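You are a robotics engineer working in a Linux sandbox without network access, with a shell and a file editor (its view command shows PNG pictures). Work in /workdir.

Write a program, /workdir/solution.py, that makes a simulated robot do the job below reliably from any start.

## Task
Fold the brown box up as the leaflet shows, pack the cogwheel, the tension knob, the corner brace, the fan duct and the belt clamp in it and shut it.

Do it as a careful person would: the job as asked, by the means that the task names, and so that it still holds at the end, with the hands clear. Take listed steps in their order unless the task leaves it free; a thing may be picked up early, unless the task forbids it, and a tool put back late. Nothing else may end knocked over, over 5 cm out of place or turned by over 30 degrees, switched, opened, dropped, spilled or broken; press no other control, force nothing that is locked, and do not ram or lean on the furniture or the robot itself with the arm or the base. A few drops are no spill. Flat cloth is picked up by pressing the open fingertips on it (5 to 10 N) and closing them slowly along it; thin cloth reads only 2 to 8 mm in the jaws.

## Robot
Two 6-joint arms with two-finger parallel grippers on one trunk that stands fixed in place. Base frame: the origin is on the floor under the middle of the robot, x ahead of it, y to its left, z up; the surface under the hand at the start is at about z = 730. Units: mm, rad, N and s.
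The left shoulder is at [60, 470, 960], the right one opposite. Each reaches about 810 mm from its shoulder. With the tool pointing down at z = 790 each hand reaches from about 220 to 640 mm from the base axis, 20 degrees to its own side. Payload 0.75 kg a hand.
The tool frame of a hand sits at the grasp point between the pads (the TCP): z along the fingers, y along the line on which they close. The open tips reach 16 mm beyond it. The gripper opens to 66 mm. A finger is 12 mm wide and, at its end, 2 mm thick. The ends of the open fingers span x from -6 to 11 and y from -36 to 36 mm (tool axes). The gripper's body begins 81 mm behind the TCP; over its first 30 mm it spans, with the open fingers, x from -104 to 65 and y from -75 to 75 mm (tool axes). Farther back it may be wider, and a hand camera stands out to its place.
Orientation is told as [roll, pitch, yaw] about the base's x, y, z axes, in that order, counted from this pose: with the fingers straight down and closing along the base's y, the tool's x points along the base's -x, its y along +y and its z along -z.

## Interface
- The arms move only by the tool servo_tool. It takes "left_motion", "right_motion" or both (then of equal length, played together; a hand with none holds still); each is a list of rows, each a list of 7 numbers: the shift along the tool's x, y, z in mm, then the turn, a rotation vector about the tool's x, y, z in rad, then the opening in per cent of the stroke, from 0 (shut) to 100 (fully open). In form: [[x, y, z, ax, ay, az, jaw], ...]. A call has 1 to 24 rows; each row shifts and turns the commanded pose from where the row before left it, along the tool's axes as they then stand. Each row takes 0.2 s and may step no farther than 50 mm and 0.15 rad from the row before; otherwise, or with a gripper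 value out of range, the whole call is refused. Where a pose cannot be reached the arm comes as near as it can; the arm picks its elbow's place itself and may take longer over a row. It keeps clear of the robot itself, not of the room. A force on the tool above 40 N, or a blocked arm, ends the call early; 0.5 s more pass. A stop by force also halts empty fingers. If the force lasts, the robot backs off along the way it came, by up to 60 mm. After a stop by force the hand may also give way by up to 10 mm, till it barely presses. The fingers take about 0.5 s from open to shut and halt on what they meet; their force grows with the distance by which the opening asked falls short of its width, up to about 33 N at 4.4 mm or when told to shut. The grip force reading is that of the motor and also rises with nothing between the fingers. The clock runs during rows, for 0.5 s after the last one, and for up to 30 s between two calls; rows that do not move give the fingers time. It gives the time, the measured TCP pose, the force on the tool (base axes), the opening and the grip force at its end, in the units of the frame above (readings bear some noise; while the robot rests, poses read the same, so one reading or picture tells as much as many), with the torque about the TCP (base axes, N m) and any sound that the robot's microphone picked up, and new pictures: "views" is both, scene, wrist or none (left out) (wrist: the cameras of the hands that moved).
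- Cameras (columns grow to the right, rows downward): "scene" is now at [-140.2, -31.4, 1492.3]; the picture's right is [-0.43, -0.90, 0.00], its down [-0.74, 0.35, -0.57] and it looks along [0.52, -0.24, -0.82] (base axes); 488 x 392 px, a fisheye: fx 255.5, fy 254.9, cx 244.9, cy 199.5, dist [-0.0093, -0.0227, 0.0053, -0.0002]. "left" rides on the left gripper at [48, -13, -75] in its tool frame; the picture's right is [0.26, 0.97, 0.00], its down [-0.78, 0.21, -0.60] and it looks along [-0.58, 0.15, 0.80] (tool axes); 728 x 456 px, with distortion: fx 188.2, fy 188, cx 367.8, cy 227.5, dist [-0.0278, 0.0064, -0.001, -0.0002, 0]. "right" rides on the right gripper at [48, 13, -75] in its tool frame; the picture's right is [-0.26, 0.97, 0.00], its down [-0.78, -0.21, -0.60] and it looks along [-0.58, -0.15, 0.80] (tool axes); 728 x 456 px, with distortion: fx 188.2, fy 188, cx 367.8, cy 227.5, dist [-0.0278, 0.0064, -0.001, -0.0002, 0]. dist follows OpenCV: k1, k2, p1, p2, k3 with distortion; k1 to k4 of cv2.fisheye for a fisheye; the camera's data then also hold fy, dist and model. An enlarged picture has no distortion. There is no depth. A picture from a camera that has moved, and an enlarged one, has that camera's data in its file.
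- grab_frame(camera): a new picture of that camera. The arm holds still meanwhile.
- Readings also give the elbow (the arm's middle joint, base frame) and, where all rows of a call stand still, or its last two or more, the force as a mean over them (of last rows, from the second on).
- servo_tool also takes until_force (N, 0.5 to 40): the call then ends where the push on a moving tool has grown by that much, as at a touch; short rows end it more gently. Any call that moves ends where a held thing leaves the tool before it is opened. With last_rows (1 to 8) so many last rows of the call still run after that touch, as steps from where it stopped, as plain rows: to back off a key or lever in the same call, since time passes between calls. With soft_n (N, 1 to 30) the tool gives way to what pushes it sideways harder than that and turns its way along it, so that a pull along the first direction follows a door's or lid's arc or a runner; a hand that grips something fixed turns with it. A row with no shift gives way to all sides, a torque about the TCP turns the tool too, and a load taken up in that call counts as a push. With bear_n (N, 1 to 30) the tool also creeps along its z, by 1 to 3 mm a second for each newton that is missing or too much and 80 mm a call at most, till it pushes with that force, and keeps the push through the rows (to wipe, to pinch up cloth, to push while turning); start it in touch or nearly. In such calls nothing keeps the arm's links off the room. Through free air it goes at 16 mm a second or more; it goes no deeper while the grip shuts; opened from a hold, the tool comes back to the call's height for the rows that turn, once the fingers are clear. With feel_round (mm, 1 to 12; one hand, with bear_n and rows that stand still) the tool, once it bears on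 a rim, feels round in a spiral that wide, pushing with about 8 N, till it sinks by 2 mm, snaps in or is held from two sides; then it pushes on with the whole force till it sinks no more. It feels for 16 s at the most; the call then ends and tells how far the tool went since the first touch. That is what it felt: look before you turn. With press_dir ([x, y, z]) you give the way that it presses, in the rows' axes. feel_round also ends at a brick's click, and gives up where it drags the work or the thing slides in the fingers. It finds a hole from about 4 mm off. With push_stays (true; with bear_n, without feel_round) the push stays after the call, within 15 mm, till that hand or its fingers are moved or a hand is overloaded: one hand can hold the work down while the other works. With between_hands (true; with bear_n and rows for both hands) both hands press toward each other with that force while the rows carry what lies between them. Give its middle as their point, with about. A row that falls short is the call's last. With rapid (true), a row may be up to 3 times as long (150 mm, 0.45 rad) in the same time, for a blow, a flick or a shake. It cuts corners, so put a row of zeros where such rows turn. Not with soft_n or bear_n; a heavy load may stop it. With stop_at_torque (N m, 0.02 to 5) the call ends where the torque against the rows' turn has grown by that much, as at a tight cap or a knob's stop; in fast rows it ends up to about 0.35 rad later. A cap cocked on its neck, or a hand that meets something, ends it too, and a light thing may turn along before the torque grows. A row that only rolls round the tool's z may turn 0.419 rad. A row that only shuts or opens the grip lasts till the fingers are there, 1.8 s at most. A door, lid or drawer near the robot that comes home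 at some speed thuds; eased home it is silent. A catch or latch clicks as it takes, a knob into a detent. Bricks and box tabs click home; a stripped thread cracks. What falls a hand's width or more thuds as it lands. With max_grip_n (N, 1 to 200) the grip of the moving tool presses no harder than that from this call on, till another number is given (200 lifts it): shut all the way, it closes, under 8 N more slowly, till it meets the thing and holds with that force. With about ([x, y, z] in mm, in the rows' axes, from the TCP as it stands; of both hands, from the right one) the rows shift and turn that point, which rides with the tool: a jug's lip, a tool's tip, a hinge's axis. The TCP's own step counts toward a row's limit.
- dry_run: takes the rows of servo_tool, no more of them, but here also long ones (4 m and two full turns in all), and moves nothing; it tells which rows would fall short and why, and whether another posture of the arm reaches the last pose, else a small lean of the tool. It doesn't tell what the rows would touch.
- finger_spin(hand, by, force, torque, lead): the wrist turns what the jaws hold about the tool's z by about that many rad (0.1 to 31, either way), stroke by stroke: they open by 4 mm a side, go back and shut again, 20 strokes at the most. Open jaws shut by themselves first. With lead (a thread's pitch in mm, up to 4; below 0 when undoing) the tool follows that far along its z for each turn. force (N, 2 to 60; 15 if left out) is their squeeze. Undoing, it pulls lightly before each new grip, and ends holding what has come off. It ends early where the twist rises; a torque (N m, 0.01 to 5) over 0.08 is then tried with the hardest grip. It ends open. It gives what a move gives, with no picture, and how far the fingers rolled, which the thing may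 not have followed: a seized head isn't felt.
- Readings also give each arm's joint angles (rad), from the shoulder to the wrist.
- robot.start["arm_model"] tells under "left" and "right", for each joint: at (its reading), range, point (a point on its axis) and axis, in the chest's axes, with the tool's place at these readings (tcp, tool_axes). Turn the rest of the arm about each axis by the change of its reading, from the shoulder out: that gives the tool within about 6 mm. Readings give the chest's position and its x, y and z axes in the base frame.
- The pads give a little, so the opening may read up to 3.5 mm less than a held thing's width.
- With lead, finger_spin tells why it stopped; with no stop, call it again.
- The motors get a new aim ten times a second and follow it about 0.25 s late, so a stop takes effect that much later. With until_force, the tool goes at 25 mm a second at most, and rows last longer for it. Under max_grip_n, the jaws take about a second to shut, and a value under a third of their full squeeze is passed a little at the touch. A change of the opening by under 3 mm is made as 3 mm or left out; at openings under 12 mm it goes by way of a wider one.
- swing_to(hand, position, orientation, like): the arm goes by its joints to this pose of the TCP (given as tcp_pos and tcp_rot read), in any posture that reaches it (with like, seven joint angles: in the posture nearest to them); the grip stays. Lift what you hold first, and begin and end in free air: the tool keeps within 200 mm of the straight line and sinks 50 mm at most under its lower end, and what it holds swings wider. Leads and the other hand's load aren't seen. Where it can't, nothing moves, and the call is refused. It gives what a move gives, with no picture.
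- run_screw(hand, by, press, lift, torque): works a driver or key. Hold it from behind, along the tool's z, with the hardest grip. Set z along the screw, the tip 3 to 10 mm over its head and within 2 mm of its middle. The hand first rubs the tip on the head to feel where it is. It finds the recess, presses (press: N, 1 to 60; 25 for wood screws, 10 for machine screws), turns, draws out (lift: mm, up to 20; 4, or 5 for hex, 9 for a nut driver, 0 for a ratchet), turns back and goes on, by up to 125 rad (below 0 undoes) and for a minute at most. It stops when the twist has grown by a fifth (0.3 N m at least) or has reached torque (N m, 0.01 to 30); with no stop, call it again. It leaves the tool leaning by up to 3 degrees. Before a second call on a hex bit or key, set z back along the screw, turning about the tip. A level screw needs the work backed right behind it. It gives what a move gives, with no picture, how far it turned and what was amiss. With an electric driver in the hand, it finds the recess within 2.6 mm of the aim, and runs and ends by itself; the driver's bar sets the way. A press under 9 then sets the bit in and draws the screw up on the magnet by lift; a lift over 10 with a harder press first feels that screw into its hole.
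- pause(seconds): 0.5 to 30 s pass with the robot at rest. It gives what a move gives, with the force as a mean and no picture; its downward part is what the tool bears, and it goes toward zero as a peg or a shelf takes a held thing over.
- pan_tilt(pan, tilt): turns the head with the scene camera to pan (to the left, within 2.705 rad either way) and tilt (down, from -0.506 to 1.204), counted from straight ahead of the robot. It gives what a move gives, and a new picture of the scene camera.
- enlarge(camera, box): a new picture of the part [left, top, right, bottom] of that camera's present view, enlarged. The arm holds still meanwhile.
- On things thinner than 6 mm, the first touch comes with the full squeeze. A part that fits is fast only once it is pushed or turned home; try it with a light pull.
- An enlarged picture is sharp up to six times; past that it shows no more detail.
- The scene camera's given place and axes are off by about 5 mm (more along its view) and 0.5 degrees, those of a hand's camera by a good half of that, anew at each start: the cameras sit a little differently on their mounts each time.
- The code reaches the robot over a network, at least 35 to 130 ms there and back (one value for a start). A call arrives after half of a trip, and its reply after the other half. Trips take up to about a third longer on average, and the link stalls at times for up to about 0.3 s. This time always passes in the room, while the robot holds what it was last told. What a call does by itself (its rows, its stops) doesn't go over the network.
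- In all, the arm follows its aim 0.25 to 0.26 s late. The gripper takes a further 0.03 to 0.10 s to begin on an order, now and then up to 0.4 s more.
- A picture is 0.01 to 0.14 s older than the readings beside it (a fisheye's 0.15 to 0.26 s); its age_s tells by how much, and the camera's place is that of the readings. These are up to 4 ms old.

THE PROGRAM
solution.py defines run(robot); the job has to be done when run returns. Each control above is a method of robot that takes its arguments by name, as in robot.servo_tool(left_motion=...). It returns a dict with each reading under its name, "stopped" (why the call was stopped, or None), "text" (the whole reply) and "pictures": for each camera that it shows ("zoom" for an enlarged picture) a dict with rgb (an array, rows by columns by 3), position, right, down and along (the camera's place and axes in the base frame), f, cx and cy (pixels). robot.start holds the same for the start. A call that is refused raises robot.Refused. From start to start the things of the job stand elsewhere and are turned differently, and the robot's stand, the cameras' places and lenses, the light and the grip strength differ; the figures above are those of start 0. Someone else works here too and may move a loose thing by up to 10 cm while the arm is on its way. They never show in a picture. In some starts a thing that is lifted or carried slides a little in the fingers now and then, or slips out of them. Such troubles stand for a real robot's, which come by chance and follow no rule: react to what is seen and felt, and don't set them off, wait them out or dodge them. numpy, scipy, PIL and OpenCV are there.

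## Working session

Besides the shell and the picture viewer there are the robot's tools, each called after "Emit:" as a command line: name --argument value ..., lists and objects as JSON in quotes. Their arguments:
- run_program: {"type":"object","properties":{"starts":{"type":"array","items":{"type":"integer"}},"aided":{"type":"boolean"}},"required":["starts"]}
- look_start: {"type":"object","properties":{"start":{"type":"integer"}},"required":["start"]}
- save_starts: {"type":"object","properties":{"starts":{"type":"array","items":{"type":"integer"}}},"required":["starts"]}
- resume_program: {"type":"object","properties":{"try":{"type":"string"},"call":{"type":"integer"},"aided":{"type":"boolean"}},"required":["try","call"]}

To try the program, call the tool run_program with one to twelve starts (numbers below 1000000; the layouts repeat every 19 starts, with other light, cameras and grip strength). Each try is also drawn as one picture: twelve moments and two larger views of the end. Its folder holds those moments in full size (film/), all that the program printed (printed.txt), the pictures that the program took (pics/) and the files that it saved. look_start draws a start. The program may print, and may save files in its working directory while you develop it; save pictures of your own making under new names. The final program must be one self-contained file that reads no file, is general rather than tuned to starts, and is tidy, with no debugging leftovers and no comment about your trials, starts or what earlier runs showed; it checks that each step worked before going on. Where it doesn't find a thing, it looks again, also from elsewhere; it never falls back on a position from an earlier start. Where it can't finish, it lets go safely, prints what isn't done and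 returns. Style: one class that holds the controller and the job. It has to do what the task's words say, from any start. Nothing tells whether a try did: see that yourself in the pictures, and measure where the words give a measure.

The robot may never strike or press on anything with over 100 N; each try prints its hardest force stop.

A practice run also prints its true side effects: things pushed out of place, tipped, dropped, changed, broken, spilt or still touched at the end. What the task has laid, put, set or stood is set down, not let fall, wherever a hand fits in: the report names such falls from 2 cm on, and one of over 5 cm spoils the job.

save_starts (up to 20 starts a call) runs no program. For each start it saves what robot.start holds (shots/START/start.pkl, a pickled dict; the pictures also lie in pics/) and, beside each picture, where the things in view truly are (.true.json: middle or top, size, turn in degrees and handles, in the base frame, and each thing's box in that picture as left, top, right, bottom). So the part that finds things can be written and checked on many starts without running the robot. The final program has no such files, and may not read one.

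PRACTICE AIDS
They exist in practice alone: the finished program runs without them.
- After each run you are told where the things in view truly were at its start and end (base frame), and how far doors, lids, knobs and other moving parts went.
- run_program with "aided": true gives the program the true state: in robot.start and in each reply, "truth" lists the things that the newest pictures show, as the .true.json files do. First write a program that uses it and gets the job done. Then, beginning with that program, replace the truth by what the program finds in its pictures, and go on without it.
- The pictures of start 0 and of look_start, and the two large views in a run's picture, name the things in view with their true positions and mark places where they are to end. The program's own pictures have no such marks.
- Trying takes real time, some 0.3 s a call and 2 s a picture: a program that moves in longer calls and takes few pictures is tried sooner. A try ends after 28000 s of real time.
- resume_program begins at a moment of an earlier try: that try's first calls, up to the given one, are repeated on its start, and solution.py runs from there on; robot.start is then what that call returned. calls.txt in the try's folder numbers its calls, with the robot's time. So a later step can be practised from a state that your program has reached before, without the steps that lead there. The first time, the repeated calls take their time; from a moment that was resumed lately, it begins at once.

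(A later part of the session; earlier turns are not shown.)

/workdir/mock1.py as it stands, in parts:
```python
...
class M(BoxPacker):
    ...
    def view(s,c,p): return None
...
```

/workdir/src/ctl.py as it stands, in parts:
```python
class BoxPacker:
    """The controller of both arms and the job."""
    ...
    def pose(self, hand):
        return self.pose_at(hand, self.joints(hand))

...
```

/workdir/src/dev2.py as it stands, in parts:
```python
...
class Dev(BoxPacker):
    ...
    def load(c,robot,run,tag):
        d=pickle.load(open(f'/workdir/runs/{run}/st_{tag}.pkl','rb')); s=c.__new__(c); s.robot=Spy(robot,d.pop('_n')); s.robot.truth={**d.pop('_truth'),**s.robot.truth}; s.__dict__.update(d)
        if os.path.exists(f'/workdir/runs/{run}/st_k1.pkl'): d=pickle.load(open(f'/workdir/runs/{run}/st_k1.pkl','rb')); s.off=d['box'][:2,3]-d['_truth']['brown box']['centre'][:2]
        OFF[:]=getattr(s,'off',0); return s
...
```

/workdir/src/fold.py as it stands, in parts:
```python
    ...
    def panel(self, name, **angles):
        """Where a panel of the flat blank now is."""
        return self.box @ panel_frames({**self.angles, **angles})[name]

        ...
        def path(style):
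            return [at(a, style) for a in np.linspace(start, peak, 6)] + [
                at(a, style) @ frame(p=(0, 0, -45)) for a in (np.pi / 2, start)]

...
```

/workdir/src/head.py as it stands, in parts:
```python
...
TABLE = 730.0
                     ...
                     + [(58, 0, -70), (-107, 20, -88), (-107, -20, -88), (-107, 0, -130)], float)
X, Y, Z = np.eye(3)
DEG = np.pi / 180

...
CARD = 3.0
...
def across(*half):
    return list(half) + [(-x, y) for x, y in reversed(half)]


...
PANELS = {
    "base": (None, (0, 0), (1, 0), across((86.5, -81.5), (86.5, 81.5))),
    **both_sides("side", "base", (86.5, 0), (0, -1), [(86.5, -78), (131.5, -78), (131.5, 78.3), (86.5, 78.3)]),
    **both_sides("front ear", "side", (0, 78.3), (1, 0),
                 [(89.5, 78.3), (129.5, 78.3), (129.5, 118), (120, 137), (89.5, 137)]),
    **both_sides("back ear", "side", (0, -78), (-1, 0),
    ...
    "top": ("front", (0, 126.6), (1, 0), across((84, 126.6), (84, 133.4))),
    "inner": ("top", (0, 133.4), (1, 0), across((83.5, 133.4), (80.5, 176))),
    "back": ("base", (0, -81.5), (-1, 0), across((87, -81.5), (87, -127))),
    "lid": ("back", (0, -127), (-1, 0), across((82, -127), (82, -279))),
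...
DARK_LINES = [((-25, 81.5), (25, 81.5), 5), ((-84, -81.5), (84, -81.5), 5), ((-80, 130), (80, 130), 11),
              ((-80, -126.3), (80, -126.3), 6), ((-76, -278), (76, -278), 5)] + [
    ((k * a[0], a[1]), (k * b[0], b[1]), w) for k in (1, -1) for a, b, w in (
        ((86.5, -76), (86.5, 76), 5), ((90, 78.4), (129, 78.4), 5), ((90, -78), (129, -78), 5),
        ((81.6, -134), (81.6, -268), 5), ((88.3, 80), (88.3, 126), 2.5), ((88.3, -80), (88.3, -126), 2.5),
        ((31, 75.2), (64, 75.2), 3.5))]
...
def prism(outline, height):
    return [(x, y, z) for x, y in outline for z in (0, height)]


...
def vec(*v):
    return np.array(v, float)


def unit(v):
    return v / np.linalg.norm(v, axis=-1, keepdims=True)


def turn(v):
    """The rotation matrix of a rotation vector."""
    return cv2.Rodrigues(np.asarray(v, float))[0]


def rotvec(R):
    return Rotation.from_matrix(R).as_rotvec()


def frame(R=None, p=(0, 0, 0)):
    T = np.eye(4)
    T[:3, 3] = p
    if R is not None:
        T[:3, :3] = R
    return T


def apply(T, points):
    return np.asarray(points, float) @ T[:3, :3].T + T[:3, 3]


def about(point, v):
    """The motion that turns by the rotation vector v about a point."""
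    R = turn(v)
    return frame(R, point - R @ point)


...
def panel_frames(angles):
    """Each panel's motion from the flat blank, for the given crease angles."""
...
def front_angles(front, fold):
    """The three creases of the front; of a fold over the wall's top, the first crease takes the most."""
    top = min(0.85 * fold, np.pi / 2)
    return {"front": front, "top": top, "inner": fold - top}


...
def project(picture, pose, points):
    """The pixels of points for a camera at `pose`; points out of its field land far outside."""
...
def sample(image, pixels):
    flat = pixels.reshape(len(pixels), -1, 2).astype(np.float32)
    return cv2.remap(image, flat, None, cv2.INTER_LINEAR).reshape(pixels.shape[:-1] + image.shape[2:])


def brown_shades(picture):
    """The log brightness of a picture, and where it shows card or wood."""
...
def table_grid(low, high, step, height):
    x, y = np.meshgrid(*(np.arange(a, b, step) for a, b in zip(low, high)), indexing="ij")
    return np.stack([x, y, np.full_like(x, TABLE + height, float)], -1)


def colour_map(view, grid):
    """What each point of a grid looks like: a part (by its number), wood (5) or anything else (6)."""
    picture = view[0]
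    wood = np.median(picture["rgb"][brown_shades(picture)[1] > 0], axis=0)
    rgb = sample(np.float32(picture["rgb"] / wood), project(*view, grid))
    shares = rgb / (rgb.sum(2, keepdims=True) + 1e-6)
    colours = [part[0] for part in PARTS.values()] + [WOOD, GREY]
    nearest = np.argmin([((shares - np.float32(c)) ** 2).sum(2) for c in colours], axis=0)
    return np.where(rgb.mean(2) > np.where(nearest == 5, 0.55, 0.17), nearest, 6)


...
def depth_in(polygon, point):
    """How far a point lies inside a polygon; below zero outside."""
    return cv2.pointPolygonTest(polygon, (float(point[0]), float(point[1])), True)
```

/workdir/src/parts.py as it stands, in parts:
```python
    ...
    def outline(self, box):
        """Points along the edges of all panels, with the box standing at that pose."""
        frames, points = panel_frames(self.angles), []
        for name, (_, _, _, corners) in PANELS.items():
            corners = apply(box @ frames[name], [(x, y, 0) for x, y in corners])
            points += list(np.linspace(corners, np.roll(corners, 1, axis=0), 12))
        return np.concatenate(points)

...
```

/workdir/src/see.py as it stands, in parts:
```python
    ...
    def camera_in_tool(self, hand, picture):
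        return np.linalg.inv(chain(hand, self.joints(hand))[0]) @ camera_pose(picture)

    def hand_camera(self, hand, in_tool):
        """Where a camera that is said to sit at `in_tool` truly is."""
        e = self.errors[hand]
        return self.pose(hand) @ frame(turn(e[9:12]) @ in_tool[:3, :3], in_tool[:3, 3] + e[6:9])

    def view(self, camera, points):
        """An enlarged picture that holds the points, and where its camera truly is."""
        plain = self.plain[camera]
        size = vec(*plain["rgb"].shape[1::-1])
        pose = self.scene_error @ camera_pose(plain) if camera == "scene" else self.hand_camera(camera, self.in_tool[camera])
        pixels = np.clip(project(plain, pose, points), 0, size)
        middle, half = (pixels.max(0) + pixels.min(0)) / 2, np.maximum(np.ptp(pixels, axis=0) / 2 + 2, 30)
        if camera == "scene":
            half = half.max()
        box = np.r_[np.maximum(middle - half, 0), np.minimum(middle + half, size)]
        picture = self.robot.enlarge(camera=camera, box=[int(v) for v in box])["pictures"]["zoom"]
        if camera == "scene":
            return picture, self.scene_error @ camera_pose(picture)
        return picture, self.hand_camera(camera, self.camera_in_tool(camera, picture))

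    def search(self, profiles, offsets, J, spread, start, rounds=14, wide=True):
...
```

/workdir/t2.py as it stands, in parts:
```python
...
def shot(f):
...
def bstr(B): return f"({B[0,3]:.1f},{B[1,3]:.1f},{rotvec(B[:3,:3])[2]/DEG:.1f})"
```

```bash
cd /workdir; python3 - <<'E'
def sub(f,a,b):
    s=open(f).read(); assert a in s,(f,a); open(f,'w').write(s.replace(a,b))
sub('src/head.py','across((83.5, 133.4), (80.5, 176))),','\n              across((83.5, 133.4), (80.5, 176), (64, 176), (62, 179.5), (32, 179.5), (30, 176))),')
sub('src/head.py','(0, 133.4), (1, 0), \n','(0, 133.4), (1, 0),\n')
sub('src/head.py','def colour_map(view, grid):','def colour_map(view, grid, dimmest=0.55):')
sub('src/head.py','np.where(nearest == 5, 0.55, 0.17)','np.where(nearest == 5, dimmest, 0.17)')
E
cat > src/match.py <<'E'


def blank_faces():
    """The faces of the flat blank as (panel, corners, normal, darkness, layer)."""
    outlines = {name: np.float32(panel[3]) for name, panel in PANELS.items()}
    faces = []
    for name, ring in outlines.items():
        faces += [(name, [(x, y, z) for x, y in ring], normal, 0, 0) for z, normal in ((CARD, Z), (0, -Z))]
        for a, b in zip(ring, np.roll(ring, -1, axis=0)):
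            normal = np.cross(unit(vec(*(b - a), 0)), Z) * np.sign(cv2.contourArea(ring, oriented=True))
            if all(depth_in(other, (a + b) / 2 + 0.7 * normal[:2]) < 0 for other in outlines.values()):
                faces.append((name, [(*a, 0), (*b, 0), (*b, CARD), (*a, CARD)], normal, P_FLUTE if abs(normal[0]) > 0.5 else P_PLAIN, 0))
    for a, b, width in DARK_LINES:
        a, b = vec(*a, CARD), vec(*b, CARD)
        half = np.cross(unit(b - a), Z) * (width - 1) / 2
        faces += [(name, [a - half, b - half, b + half, a + half], Z, P_CREASE if width > 4 else P_SLOT, 2)
                  for name, ring in outlines.items() if width > 3 and depth_in(ring, (a + b) / 2) > -1]
    return faces


def paint_box(sight, box, angles):
    """The contrasts that the box would show in a top view."""
    eye, low, step, seen, _ = sight
    frames, layers = panel_frames(angles), []
    for name, corners, normals, darkness, layer, cuts in MESH:
        T = box @ frames[name]
        corners, normals = apply(T, corners), normals @ T[:3, :3].T
        height = np.add.reduceat(corners[:, 2] - TABLE, cuts[:-1]) / np.diff(cuts)
        spots = eye[:2] + (corners[:, :2] - eye[:2]) * (eye[2] - TABLE) / np.maximum(eye[2] - corners[:, 2:], 30)
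        darkness = darkness + P_TILT * np.minimum(1 - normals[:, 2], 1.3)
        layers += [(height[i] + layer[i], spots[cuts[i]:cuts[i + 1]], darkness[i])
                   for i in np.flatnonzero((normals * (eye - corners[cuts[:-1]])).sum(1) > 0)]
        if height[1] > 1.5:
            layers.append((1, corners[cuts[1]:cuts[2], :2], P_SHADOW * np.exp(-height[1] / P_FADE)))
    image = np.full(seen.shape, 250, np.uint8)
    for _, spots, darkness in sorted(layers, key=lambda entry: entry[0]):
        cv2.fillPoly(image, [np.int32((spots - low)[:, ::-1] * 16 / step + 0.5)], 250 - 200 * darkness, cv2.LINE_AA, 4)
    return contrasts(np.float32(image) / 200)


def contrasts(shades):
    fine = cv2.GaussianBlur(shades, (7, 7), P_S1)
    fine -= cv2.blur(cv2.blur(fine, (P_B, P_B)), (P_B, P_B))
    return fine / (np.abs(fine) + P_T)


def top_view(view, points, margin, step):
    """A view laid out on the table's plane round some points: (eye, corner, step, where card or wood shows, contrasts)."""
    low, high = points[:, :2].min(0) - margin, points[:, :2].max(0) + margin
    grid = table_grid(low, high, step, 0)
    foreign = cv2.morphologyEx(np.uint8(colour_map(view, grid, 0.03) != 5), cv2.MORPH_OPEN, np.ones((5, 5)))
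    seen = np.float32(1 - cv2.dilate(foreign, np.ones((13, 13))))
    return view[1][:3, 3], low, step, seen, contrasts(sample(brown_shades(view[0])[0], project(*view, grid))) * seen


def likeness(sights, box, angles):
    """How well the box, standing and folded thus, explains the top views."""
    total = 0.0
    for sight in sights:
        painted = paint_box(sight, box, angles)
        total += np.vdot(painted, sight[4] - P_L * painted * sight[3]) * sight[2] ** 2
    return total


def make_mesh():
    faces, mesh = blank_faces(), []
    for name in PANELS:
        _, corners, normals, darkness, layer = zip(*(face for face in faces if face[0] == name))
        mesh.append((name, np.concatenate(corners), np.array(normals), np.array(darkness), layer, np.cumsum([0, *map(len, corners)])))
    return mesh


P_FLUTE, P_PLAIN, P_CREASE, P_SLOT, P_TILT, P_SHADOW, P_FADE = 0.25, 0.1, 0.07, 0.3, 0.3, 0.9, 20
P_S1, P_B, P_T, P_L = 1.0, 9, 0.04, 0.3
MESH = make_mesh()
E
cat > d3.py <<'E'
from t2 import *
exec(open('src/match.py').read())
def pairs(pats=('05[789]*','06*')):
    out=[]
    for p in pats:
        for r in sorted(glob.glob('runs/'+p)):
            fs=sorted(glob.glob(r+'/p0*_[SW]_*.pkl'))
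            out+=[(a,b) for a,b in zip(fs,fs[1:]) if '_S_' in a and '_W_' in b]
    return out
def sights(a,b,step=1.):
    S,W=shot(a),shot(b); pts=apply(S['tbox'],prism(across((135,-315),(135,180)),0))
    return S,W,[top_view(d['view'],pts,35,step) for d in (S,W)]
if __name__=='__main__':
    ims=[]
    for f in sys.argv[1:]:
        a,b=[p for p in pairs() if f in p[0] or f in p[1]][0]; S,W,ss=sights(a,b)
        for s in ss:
            t=time.time(); M=paint_box(s,W['tbox'],W['tang']); t=time.time()-t
            im=np.dstack([128+127*s[4]]*3); im[s[3]==0]=(100,60,60)
            ims+=[np.uint8(im)[::-1,::-1],np.uint8(np.dstack([128+127*M]*3))[::-1,::-1]]; print(t,(M*s[4]).sum()/(M*M*s[3]).sum())
    cv2.imwrite('v/a.png',grid(ims,2))
E
python3 d3.py 059_start1/p0067 059_start1/p0333 2>&1 | tail -5
```

```text
0.0036170482635498047 0.77193034
0.0030531883239746094 0.82718974
0.0034105777740478516 0.64858586
0.0031888484954833984 0.58076215
```

View /workdir/v/a.png

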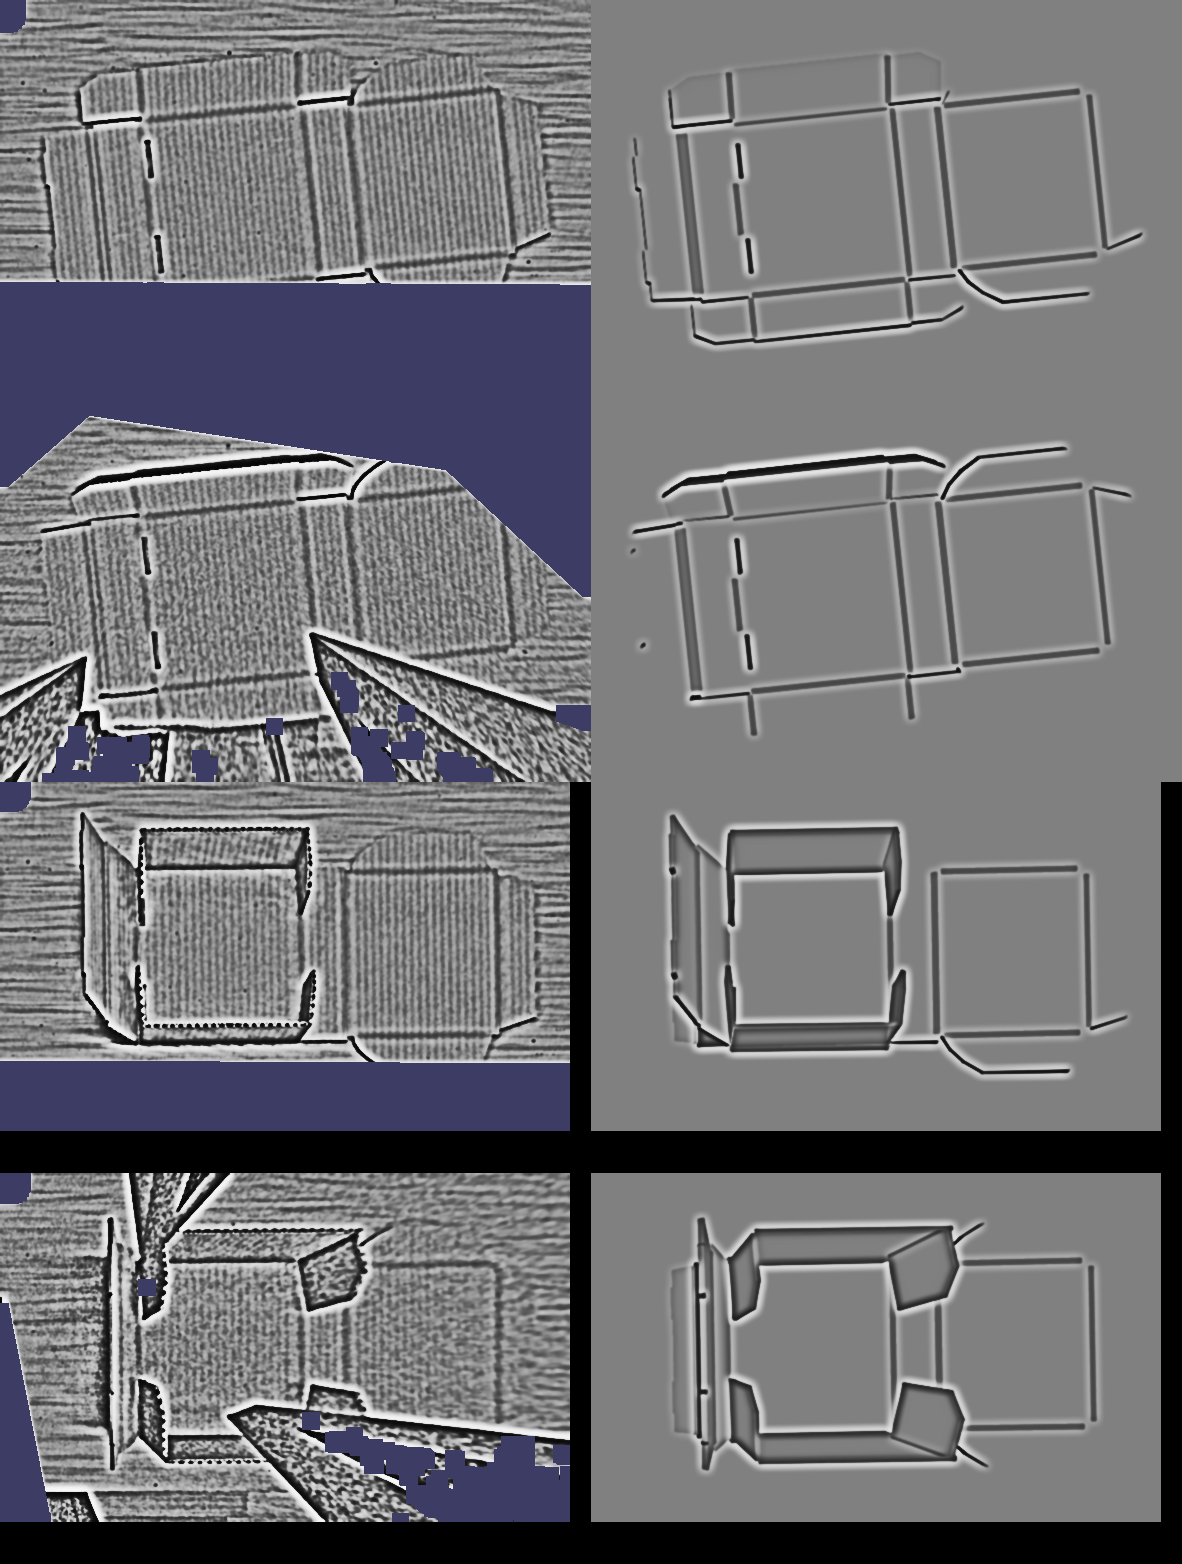

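```bash
cd /workdir; cat > d4.py <<'E'
from d3 import *
FINGER=[(x,y,17) for x in(-6,11) for y in (32,37)]+[(x,y,-40) for x in (-30,24) for y in (31,62)]
def tool_of(d,r):
    st=pickle.load(open(r+'/st_k1.pkl','rb')); best=None
    return st
ims=[]
for f in ['059_start1/p0067_W','059_start3/p0396_W','059_start8/p0268_W','061_start1/p0721_W']:
    g=glob.glob('runs/'+f+'*.pkl')[0]; d=shot(g); st=pickle.load(open('runs/'+f.split('/')[0].replace('061','059')+'/st_k1.pkl','rb')); pic,pose=d['view']
    im=pic['rgb'][:,:,::-1].copy(); print(pic.keys(),pic['f'],pic['cx'],pic['cy'])
    print(pose[:3,:3])
    for k in (1,-1):
        pass
print(st['in_tool']['right'].round(3))
E
python3 d4.py | tail -12
```

```text
dict_keys(['position', 'right', 'down', 'along', 'f', 'cx', 'cy', 'age_s', 'rgb']) 276.0 412.0 349.9
[[ 1.  -0.1 -0.3]
 [-0.3 -0.5 -0.8]
 [-0.1  0.9 -0.5]]
dict_keys(['position', 'right', 'down', 'along', 'f', 'cx', 'cy', 'age_s', 'rgb']) 262.8 393.8 333.1
[[ 1.   0.1  0.1]
 [ 0.2 -0.7 -0.7]
 [-0.   0.7 -0.8]]
[[ -0.3  -0.8  -0.6  49.5]
 [  1.   -0.2  -0.2  13. ]
 [ -0.   -0.6   0.8 -73.7]
 [  0.    0.    0.    1. ]]
```

```bash
cd /workdir; cat > d4.py <<'E'
from d3 import *
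FINGER=[(x,y,17) for x in(-6,11) for y in (32,37)]+[(x,y,-40) for x in (-30,24) for y in (31,62)]
ims=[]
for f in ['059_start1/p0067_W','059_start3/p0396_W','059_start8/p0268_W','061_start1/p0721_W']:
    g=glob.glob('runs/'+f+'*.pkl')[0]; d=shot(g); st=pickle.load(open('runs/'+f.split('/')[0].replace('061','059')+'/st_k1.pkl','rb')); pic,pose=d['view']
    im=cv2.convertScaleAbs(pic['rgb'][:,:,::-1],alpha=1.5)
    for k in (1,-1):
        q=project(pic,st['in_tool']['right'],np.array(FINGER)*(1,k,1)); cv2.polylines(im,[cv2.convexHull(np.int32(q))],True,(0,255,0))
    ims.append(cv2.resize(im,None,fx=.8,fy=.8))
cv2.imwrite('v/a.png',grid(ims,2))
E
python3 d4.py | tail -12
```

```text
(no output)
```

View /workdir/v/a.png

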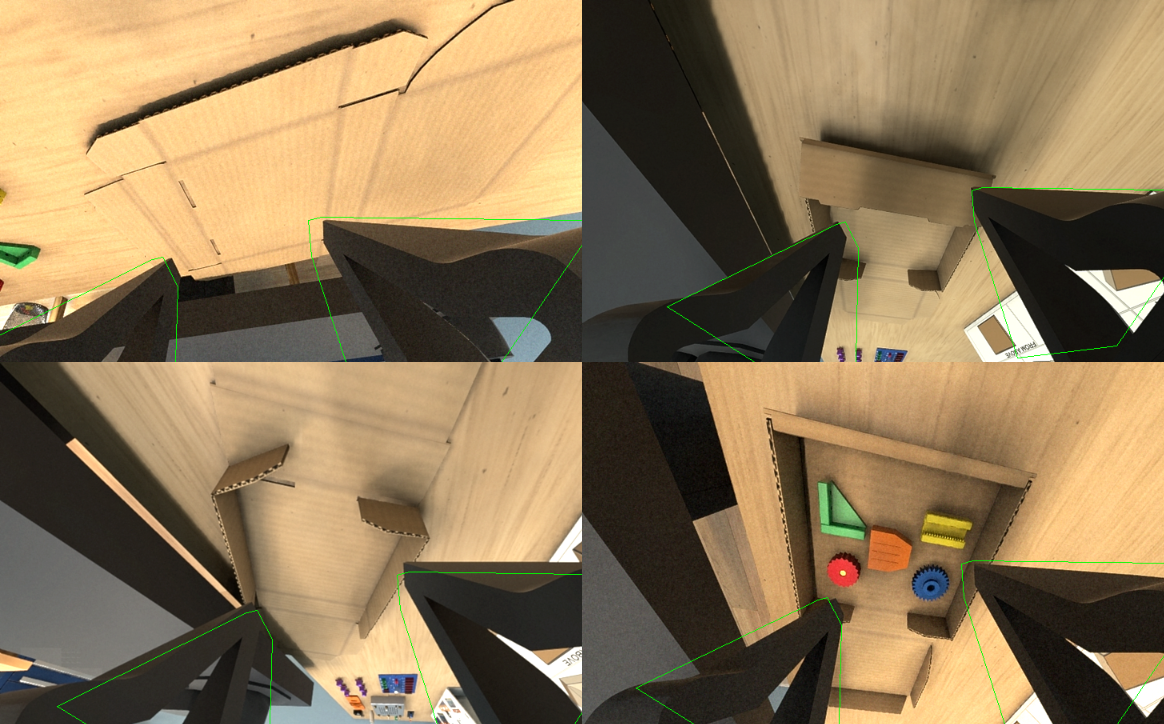

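```bash
cd /workdir; python3 - <<'E'
def sub(f,a,b):
    s=open(f).read(); assert a in s,(f,a); open(f,'w').write(s.replace(a,b))
sub('src/head.py','X, Y, Z = np.eye(3)\n','''OPEN_FINGER = np.array([(x, y, 18) for x in (-8, 14) for y in (31, 39)] + [(x, y, -40) for x in (-30, 27) for y in (31, 80)], float)
X, Y, Z = np.eye(3)
''')
sub('src/see.py','''        return picture, self.hand_camera(camera, self.camera_in_tool(camera, picture))
''','''        pose, rgb = self.hand_camera(camera, self.camera_in_tool(camera, picture)), np.array(picture["rgb"])
        for k in (1, -1):
            finger = project(picture, pose, apply(self.pose(camera), OPEN_FINGER * (1, k, 1)))
            cv2.fillConvexPoly(rgb, cv2.convexHull(np.int32(finger)), 0)
        return {**picture, "rgb": rgb}, pose
''')
E
cat > src/find.py <<'E'

    def guesses(self, name):
        """The crease angles that the named panel may have."""
        if name == "inner":
            return [front_angles(a * DEG, b * DEG) for a in range(0, 91, 5) for b in range(0, 181, 10) if b < 30 + 3 * a]
        if name == "lid":
            return [{"back": a * DEG, "lid": b * DEG} for a in range(0, 91, 5) for b in range(0, 96, 4)]
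        return [{name: a * DEG} for a in range(-45 * ("ear" in name), 121 * (name != "base"), 3)] + [{}]

    def locate(self, view, name):
        """Finds the box roughly in a scene view, wherever it has been pushed."""
        sight = top_view(view, self.outline(self.box), 130, 2.0)
        lids = [{"back": a * DEG, "lid": b * DEG} for a, b in ((0, 0), (60, 10), (88, 90))] if name == "lid" else []
        best = []
        for guess, yaw in product([{}] + lids, np.arange(-40, 41, 2) * DEG):
            box = about(self.outline(self.box).mean(0), Z * yaw) @ self.box
            painted = paint_box(sight, box, {**self.angles, **guess})
            match = cv2.matchTemplate(cv2.copyMakeBorder(sight[4], *[65] * 4, cv2.BORDER_CONSTANT), painted, cv2.TM_CCORR)
            shift = (np.array(np.unravel_index(match.argmax(), match.shape)) - 65) * sight[2]
            best.append((match.max() / np.linalg.norm(painted), frame(p=(*shift, 0)) @ box, {**self.angles, **guess}))
        _, box, angles = max(best, key=lambda entry: entry[0])
        _, self.box, self.angles = self.polish([sight], box, angles, [], (3, 1.5))

    def refine(self, views, name):
        """Works out the box's place and the named panel's fold from all views; tells how well they agree with it."""
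        points = np.r_[self.outline(self.box), apply(self.box, prism(across((135, -315 if name == "lid" else 0), (135, 180)), 0))]
        rough, fine = ([top_view(view, points, 40, step) for view in views] for step in (2.0, 1.0))
        guesses = [{**self.angles, **guess} for guess in self.guesses(name)]
        guesses.sort(key=lambda angles: -likeness(rough if len(guesses) > 60 else fine, self.box, angles))
        named = list(self.guesses(name)[0])
        _, box, angles = max((self.polish(fine, self.box, angles, named, (2, 1)) for angles in guesses[:3]), key=lambda fit: fit[0])
        raised_up = [k for k, (parent, *_) in PANELS.items() if parent and max(angles[k], angles[parent]) > 30 * DEG]
        _, self.box, self.angles = self.polish(fine, box, angles, {*named, *raised_up}, (2, 1, 0.5))
        painted = [paint_box(sight, self.box, self.angles) for sight in fine]
        return [np.vdot(p, s[4]) / (np.vdot(p, p * s[3]) + 1) for p, s in zip(painted, fine)]

    @staticmethod
    def polish(sights, box, angles, creases, steps):
        """Shifts and turns the box and bends its creases by small steps (mm) for as long as the likeness grows."""
        best = likeness(sights, box, angles)
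        for step, _ in product(steps, range(2)):
            moves = [(frame(p=X * k), {}) for k in (step, -step)] + [(frame(p=Y * k), {}) for k in (step, -step)]
            moves += [(about(-50 * Y, Z * k / 200), {}) for k in (step, -step)]
            moves += [(np.eye(4), {name: k / (150 if name in ("back", "lid") else 40)}) for name in sorted(creases) for k in (step, -step)]
            for shift, bend in moves:
                for _ in range(6):
                    tried = box @ shift, {name: angle + bend.get(name, 0) for name, angle in angles.items()}
                    score = likeness(sights, *tried)
                    if score < best + 1:
                        break
                    best, (box, angles) = score, tried
        return best, box, angles
E
cat > d3.py <<'E'
import sys,glob,pickle,os,time
import t2; from t2 import shot,bstr,grid
exec(''.join(open(f'/workdir/src/{f}.py').read() for f in 'head match ctl see look find parts fold roll lid job'.split()))
np.set_printoptions(precision=1,suppress=True,linewidth=220)
def pairs(pats=('05[789]*','06*')):
    out=[]
    for p in pats:
        for r in sorted(glob.glob('runs/'+p)):
            fs=sorted(glob.glob(r+'/p[0-9]*_[SW]_*.pkl'))
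            out+=[(a,b) for a,b in zip(fs,fs[1:]) if '_S_' in a and '_W_' in b]
    return out
def load(a,b):
    S,W=shot(a),shot(b); r=os.path.dirname(a)
    if int(r[5:8])<62:
        st=pickle.load(open(sorted(glob.glob(r+'/st_*.pkl'))[-1],'rb')); e=st['errors']['right']; it=st['in_tool']['right']; cam=frame(turn(e[9:12])@it[:3,:3],it[:3,3]+e[6:9])
        for k in (1,-1): cv2.fillConvexPoly(W['view'][0]['rgb'],cv2.convexHull(np.int32(project(W['view'][0],cam,OPEN_FINGER*(1,k,1)))),0)
    return S,W
def packer(S):
    p=BoxPacker.__new__(BoxPacker); p.box=S['box']; p.angles=dict(S['angles']); return p
def show(S,W,box,angles):
    ims=[]
    for d in (S,W):
        pts=apply(W['tbox'],prism(across((135,-315),(135,180)),0)); s=top_view(d['view'],pts,35,1.); M=paint_box(s,box,angles)
        im=sample(d['view'][0]['rgb'],project(*d['view'],table_grid(s[1],s[1]+np.array(s[3].shape)-.5,1.,0)))[:,:,::-1].copy(); im[s[3]==0]//=2
        o=im.copy(); o[cv2.Canny(np.uint8(128+127*M),60,120)>0]=(0,255,0); ims+=[np.ascontiguousarray(cv2.addWeighted(im,.65,o,.35,0)[::-1,::-1])]
    return ims
KS={'inner':('front','top','inner'),'lid':('back','lid'),'base':()}
def test(ab):
    S,W=load(*ab); p=packer(S); n=S['name']; t=time.process_time(); p.locate(S['view'],n); E0=np.linalg.inv(W['tbox'])@p.box; q=p.refine([S['view'],W['view']],n)
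    E=np.linalg.inv(W['tbox'])@p.box; ks=KS.get(n,(n,))
    return dict(id=W['id'],name=n,E0=E0,E=E,q=q,est=np.array([p.angles[k]/DEG for k in ks]),true=np.array([W['tang'][k]/DEG for k in ks]),t=time.process_time()-t,box=p.box,angles=p.angles,tang=W['tang'],ab=ab)
def line(r): return f"{r['id']} {r['name']} E0 {bstr(r['E0'])} E {bstr(r['E'])} {r['est'].round().astype(int)} true {r['true'].round().astype(int)} q {np.round(r['q'],2).tolist()} t {r['t']:.0f}"
if __name__=='__main__':
    ims=[]
    for f in sys.argv[1:]:
        ab=[p for p in pairs() if f in p[0] or f in p[1]][0]; r=test(ab); print(line(r)); ims+=show(*load(*ab),r['box'],r['angles'])
    cv2.imwrite('v/a.png',grid(ims,2))
E
python3 d3.py 059_start1/p0067 059_start1/p0333 059_start8/p0268 061_start1/p0755 2>&1 | tail -5
```

```text
059/1/0067 side+ E0 (1.5,-1.5,0.0) E (1.7,-0.0,-0.3) [19] true [16] q [0.9399999976158142, 0.9800000190734863] t 2
059/1/0335 inner E0 (0.2,-1.0,-0.9) E (0.9,-0.0,-0.4) [50  8  5] true [50  3 12] q [0.7099999785423279, 0.75] t 4
059/8/0268 front ear- E0 (0.8,0.6,0.3) E (0.8,0.6,0.3) [62] true [64] q [0.75, 0.7300000190734863] t 3
061/1/0755 lid E0 (3.0,-0.1,-0.0) E (2.3,0.9,-0.3) [88 89] true [87 91] q [0.9100000262260437, 0.949999988079071] t 6
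```

```bash
cd /workdir; cat > d5.py <<'E'
from d3 import *
from multiprocessing import Pool
def keep(ab):
    n=int(ab[0].split('/p')[1][:4]); return not ('inner' in ab[0] and ab[0][5:8] in('057','059') and n>(540 if 'start8' in ab[0] else 420) and n%3)
def summary(R,worst=12):
    import collections
    for n in sorted({r['name'] for r in R}):
        rs=[r for r in R if r['name']==n]; E=np.array([[*r['E'][:2,3],rotvec(r['E'][:3,:3])[2]/DEG] for r in rs]); 
        A=np.array([[r['est'][0]-r['true'][0],r['est'][1:].sum()-r['true'][1:].sum()] if len(r['est']) else [0,0] for r in rs])
        print(f"{n:11s} n {len(rs):3d} pose med {np.median(E,0)} sd {np.median(abs(E-np.median(E,0)),0)*1.48} max {abs(E).max(0)} ang med {np.median(A,0)} sd {np.median(abs(A-np.median(A,0)),0)*1.48} max {abs(A).max(0)} qmin {np.min([r['q'] for r in rs],0).round(2).tolist()}"[:230].replace('000000','').replace('999999',''))
    def bad(r): return max(np.linalg.norm(r['E'][:2,3])/3,abs(rotvec(r['E'][:3,:3])[2]/DEG)/1.5,(max(abs(r['est'][0]-r['true'][0]),abs(r['est'][1:].sum()-r['true'][1:].sum()))/6 if len(r['est']) else 0))
    print('bad',sum(bad(r)>1 for r in R),'of',len(R))
    for r in sorted(R,key=bad)[::-1][:worst]: print(line(r))
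if __name__=='__main__':
    P=[ab for ab in pairs(sys.argv[2].split(',') if len(sys.argv)>2 else ('05[789]*','06*')) if keep(ab)][::int(sys.argv[1])]
    with Pool(2) as p: R=p.map(test,P,4)
    pickle.dump(R,open('R.pkl','wb')); summary(R)
E
sed -i "s/q {np.round(r\['q'\],2).tolist()}/q {r['q'][0]:.2f} {r['q'][1]:.2f}/" d3.py; sed -i "s/qmin {np.min(\[r\['q'\] for r in rs\],0).round(2).tolist()}/qmin {np.min([r['q'] for r in rs],0)*100}/" d5.py; export OMP_NUM_THREADS=1 OPENBLAS_NUM_THREADS=1; time python3 d5.py 1
```

```text
back ear+   n  15 pose med [ 0.8 -0.4 -0.3] sd [0.3 0.7 0.2] max [1.  1.5 0.6] ang med [0.5 0. ] sd [0.8 0. ] max [1.4 0. ] qmin [67.6 70.2]
back ear-   n  17 pose med [ 0.8 -0.3 -0.3] sd [0.4 0.8 0.4] max [1.3 1.2 0.7] ang med [-0.7  0. ] sd [1. 0.] max [2.2 0. ] qmin [71.3 73.6]
base        n   9 pose med [ 1.9 -1.5 -0.1] sd [0.6 0.  0. ] max [2.8 1.5 0.7] ang med [0. 0.] sd [0. 0.] max [0 0] qmin [84.4 83. ]
flap        n   5 pose med [ 2.  -0.6  0.1] sd [0.4 0.5 0.2] max [2.8 1.1 0.7] ang med [4.6 0. ] sd [0.8 0. ] max [5.2 0. ] qmin [82.3 78.8]
front ear+  n  30 pose med [ 1.3 -0.2 -0.4] sd [0.9 0.5 0.5] max [2.3 0.8 0.7] ang med [0.1 0. ] sd [1.3 0. ] max [2.9 0. ] qmin [71.5 63.9]
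front ear-  n  23 pose med [ 1.2  0.4 -0.4] sd [0.5 0.5 0.2] max [2.  1.4 0.7] ang med [-0.7  0. ] sd [1.6 0. ] max [2.4 0. ] qmin [72.1 69.6]
inner       n  87 pose med [ 1.5  0.4 -0.3] sd [0.7 0.6 0.4] max [3.4 2.  1.1] ang med [-1.8  5.4] sd [3.4 7.9] max [  8.2 171.5] qmin [61.1 51.9]
lid         n   3 pose med [ 2.3  0.4 -0.3] sd [0.2 0.7 0. ] max [2.4 0.9 0.4] ang med [ 0.7 -0.5] sd [1.2 1.2] max [87.8  2.3] qmin [85.7 79.9]
side+       n  76 pose med [ 0.5 -0.  -0. ] sd [0.8 0.5 0.4] max [2.6 1.4 0.9] ang med [1. 0.] sd [2.5 0. ] max [4.8 0. ] qmin [71.2 68.9]
side-       n  89 pose med [ 0.6  0.1 -0.1] sd [1.1 0.5 0.4] max [3.  1.3 1.1] ang med [-0.6  0. ] sd [2.4 0. ] max [106.8   0. ] qmin [68.7 22.3]
wing+       n   7 pose med [ 1.7 -0.5 -0.3] sd [0.7 0.2 0.4] max [3.  1.  0.7] ang med [-0.2  0. ] sd [1.5 0. ] max [4.3 0. ] qmin [80.6 54.8]
wing-       n   5 pose med [ 1.8 -1.   0. ] sd [0.4 0.1 0.4] max [2.2 1.2 0.7] ang med [-3.7  0. ] sd [0.9 0. ] max [4.3 0. ] qmin [84.7 73.2]
bad 63 of 366
059/8/0557 inner E0 (2.0,2.0,0.0) E (1.0,1.0,0.0) [47 90 95] true [51  4  9] q 0.68 0.71 t 4
059/8/0483 inner E0 (1.8,1.5,-0.9) E (2.1,-0.5,-0.7) [44 90 96] true [50  4 10] q 0.71 0.66 t 4
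059/8/0641 inner E0 (3.5,1.4,-1.0) E (2.1,0.5,-0.6) [49 92 94] true [51  5 10] q 0.67 0.65 t 4
059/3/0351 inner E0 (3.3,0.4,-0.9) E (0.5,-0.0,0.0) [ 47 107  78] true [50  1 13] q 0.66 0.77 t 4
059/8/0529 inner E0 (3.0,1.4,-1.0) E (1.8,1.0,-0.7) [49 89 96] true [51  8 10] q 0.69 0.64 t 4
059/1/0464 inner E0 (1.0,0.0,0.0) E (1.5,0.0,0.0) [50 88 96] true [51 11 12] q 0.74 0.68 t 4
059/8/0725 inner E0 (1.3,2.5,-0.1) E (1.6,0.5,-0.6) [47 90 79] true [52  2 10] q 0.63 0.73 t 4
057/1/0363 inner E0 (2.3,-0.4,-1.0) E (1.7,-0.4,-0.9) [ 49  76 101] true [51 10 11] q 0.83 0.78 t 4
059/1/0380 inner E0 (2.4,1.5,-0.4) E (1.6,1.0,-0.1) [49 78 86] true [51  6 13] q 0.72 0.82 t 4
057/1/0391 inner E0 (0.9,0.6,-0.6) E (1.1,0.6,-0.7) [50 80 86] true [51  9 12] q 0.80 0.79 t 4
059/1/0408 inner E0 (2.0,-0.0,-1.0) E (1.9,0.5,-0.9) [49 91 68] true [51  5 13] q 0.72 0.77 t 4
059/1/0352 inner E0 (2.0,0.5,-0.0) E (1.0,0.5,-0.0) [50 83 77] true [50  8 12] q 0.75 0.82 t 4
real	8m17.495s
user	16m12.224s
sys	0m12.218s
```

```bash
cd /workdir; cat > d6.py <<'E'
from d5 import *
R=pickle.load(open('R.pkl','rb'))
for r in R:
    if r['name']=='side-' and abs(r['est']-r['true']).max()>6: print(line(r)); bad=r
I=[r for r in R if r['name']=='inner' and abs(r['est'][1:].sum()-r['true'][1:].sum())<60]
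for r in I[::4]: print(line(r))
ims=[]
for r in [bad]+[r for r in R if r['id'] in ('059/8/0483','059/1/0352')]:
    S,W=load(*r['ab']); ims+=show(S,W,W['tbox'],W['tang'])
cv2.imwrite('v/a.png',grid(ims,2))
E
python3 d6.py
```

```text
057/1/0098 side- E0 (0.4,-0.4,-0.0) E (2.6,0.1,-0.3) [68] true [0] q 0.89 0.88 t 2
057/1/0115 side- E0 (0.4,-0.4,-0.0) E (2.6,0.1,-0.3) [68] true [0] q 0.89 0.89 t 2
057/10/0102 side- E0 (-0.3,0.3,0.4) E (0.2,0.3,-0.1) [107] true [0] q 0.95 0.46 t 2
058/16/0077 side- E0 (0.0,0.0,-0.0) E (0.3,0.5,-0.3) [-28] true [0] q 0.92 0.23 t 2
058/54/0093 side- E0 (-1.5,0.0,0.0) E (-0.7,-0.0,0.3) [89] true [0] q 0.88 0.49 t 2
059/1/0102 side- E0 (2.0,-0.2,0.0) E (1.2,-1.2,0.3) [73] true [0] q 0.86 0.55 t 2
059/3/0125 side- E0 (0.5,0.3,-0.0) E (0.8,0.3,0.1) [72] true [0] q 0.83 0.52 t 2
057/1/0291 inner E0 (0.2,-0.9,-0.0) E (0.5,0.1,-0.3) [2 0 0] true [0 0 0] q 0.83 0.77 t 4
057/1/0346 inner E0 (2.3,0.1,0.0) E (1.3,0.1,0.0) [50  8  4] true [50  3 11] q 0.80 0.84 t 4
057/1/0434 inner E0 (1.3,0.1,0.0) E (1.3,1.1,0.0) [50 76 15] true [52 49 37] q 0.85 0.66 t 4
057/1/0596 inner E0 (1.7,-0.4,0.1) E (0.8,-0.4,-0.0) [45 84 25] true [52 25 76] q 0.86 0.74 t 4
057/6/0324 inner E0 (1.2,0.1,-0.1) E (1.1,1.1,0.0) [ 2  8 -1] true [0 0 9] q 0.74 0.72 t 4
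057/6/0414 inner E0 (3.0,0.1,0.0) E (2.0,0.1,0.0) [46 85 21] true [52 29 69] q 0.83 0.75 t 4
057/6/0521 inner E0 (0.2,-2.0,-0.0) E (1.7,-0.0,-0.6) [46 85 22] true [51 29 70] q 0.82 0.64 t 4
059/1/0335 inner E0 (0.2,-1.0,-0.9) E (0.9,-0.0,-0.4) [50  8  5] true [50  3 12] q 0.71 0.75 t 4
059/1/0500 inner E0 (3.0,-2.1,-1.0) E (1.7,-0.0,-0.7) [46 90 21] true [52 44 60] q 0.85 0.59 t 4
059/3/0290 inner E0 (0.4,-0.0,-0.4) E (0.4,-0.0,-0.4) [ 2 -1  1] true [0 0 0] q 0.75 0.90 t 4
059/3/0369 inner E0 (1.5,0.9,-1.0) E (1.3,-0.1,-0.7) [50  8  2] true [51  1 11] q 0.74 0.77 t 4
059/3/0452 inner E0 (2.7,-0.3,-0.4) E (2.7,0.7,-0.4) [45 89 20] true [52 28 73] q 0.79 0.73 t 4
059/6/0268 inner E0 (2.0,-0.1,0.0) E (2.2,0.4,-0.3) [ 2 -3  1] true [0 0 0] q 0.77 0.79 t 4
059/6/0329 inner E0 (1.8,0.5,-0.9) E (1.6,1.0,-0.6) [48 17  2] true [50  1 13] q 0.74 0.69 t 4
059/6/0417 inner E0 (2.3,-0.2,0.1) E (3.4,1.3,-0.6) [48 81 27] true [52 25 75] q 0.89 0.72 t 4
059/8/0450 inner E0 (1.9,0.8,0.0) E (2.4,0.8,-0.6) [-4  0  3] true [0 0 0] q 0.77 0.74 t 4
059/8/0540 inner E0 (0.9,1.8,0.0) E (0.9,0.3,0.0) [49 17  3] true [50  8 10] q 0.68 0.67 t 4
060/1/0359 inner E0 (3.8,0.4,-0.9) E (2.8,0.5,-0.9) [90 90 63] true [89 81 98] q 0.82 0.83 t 4
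```

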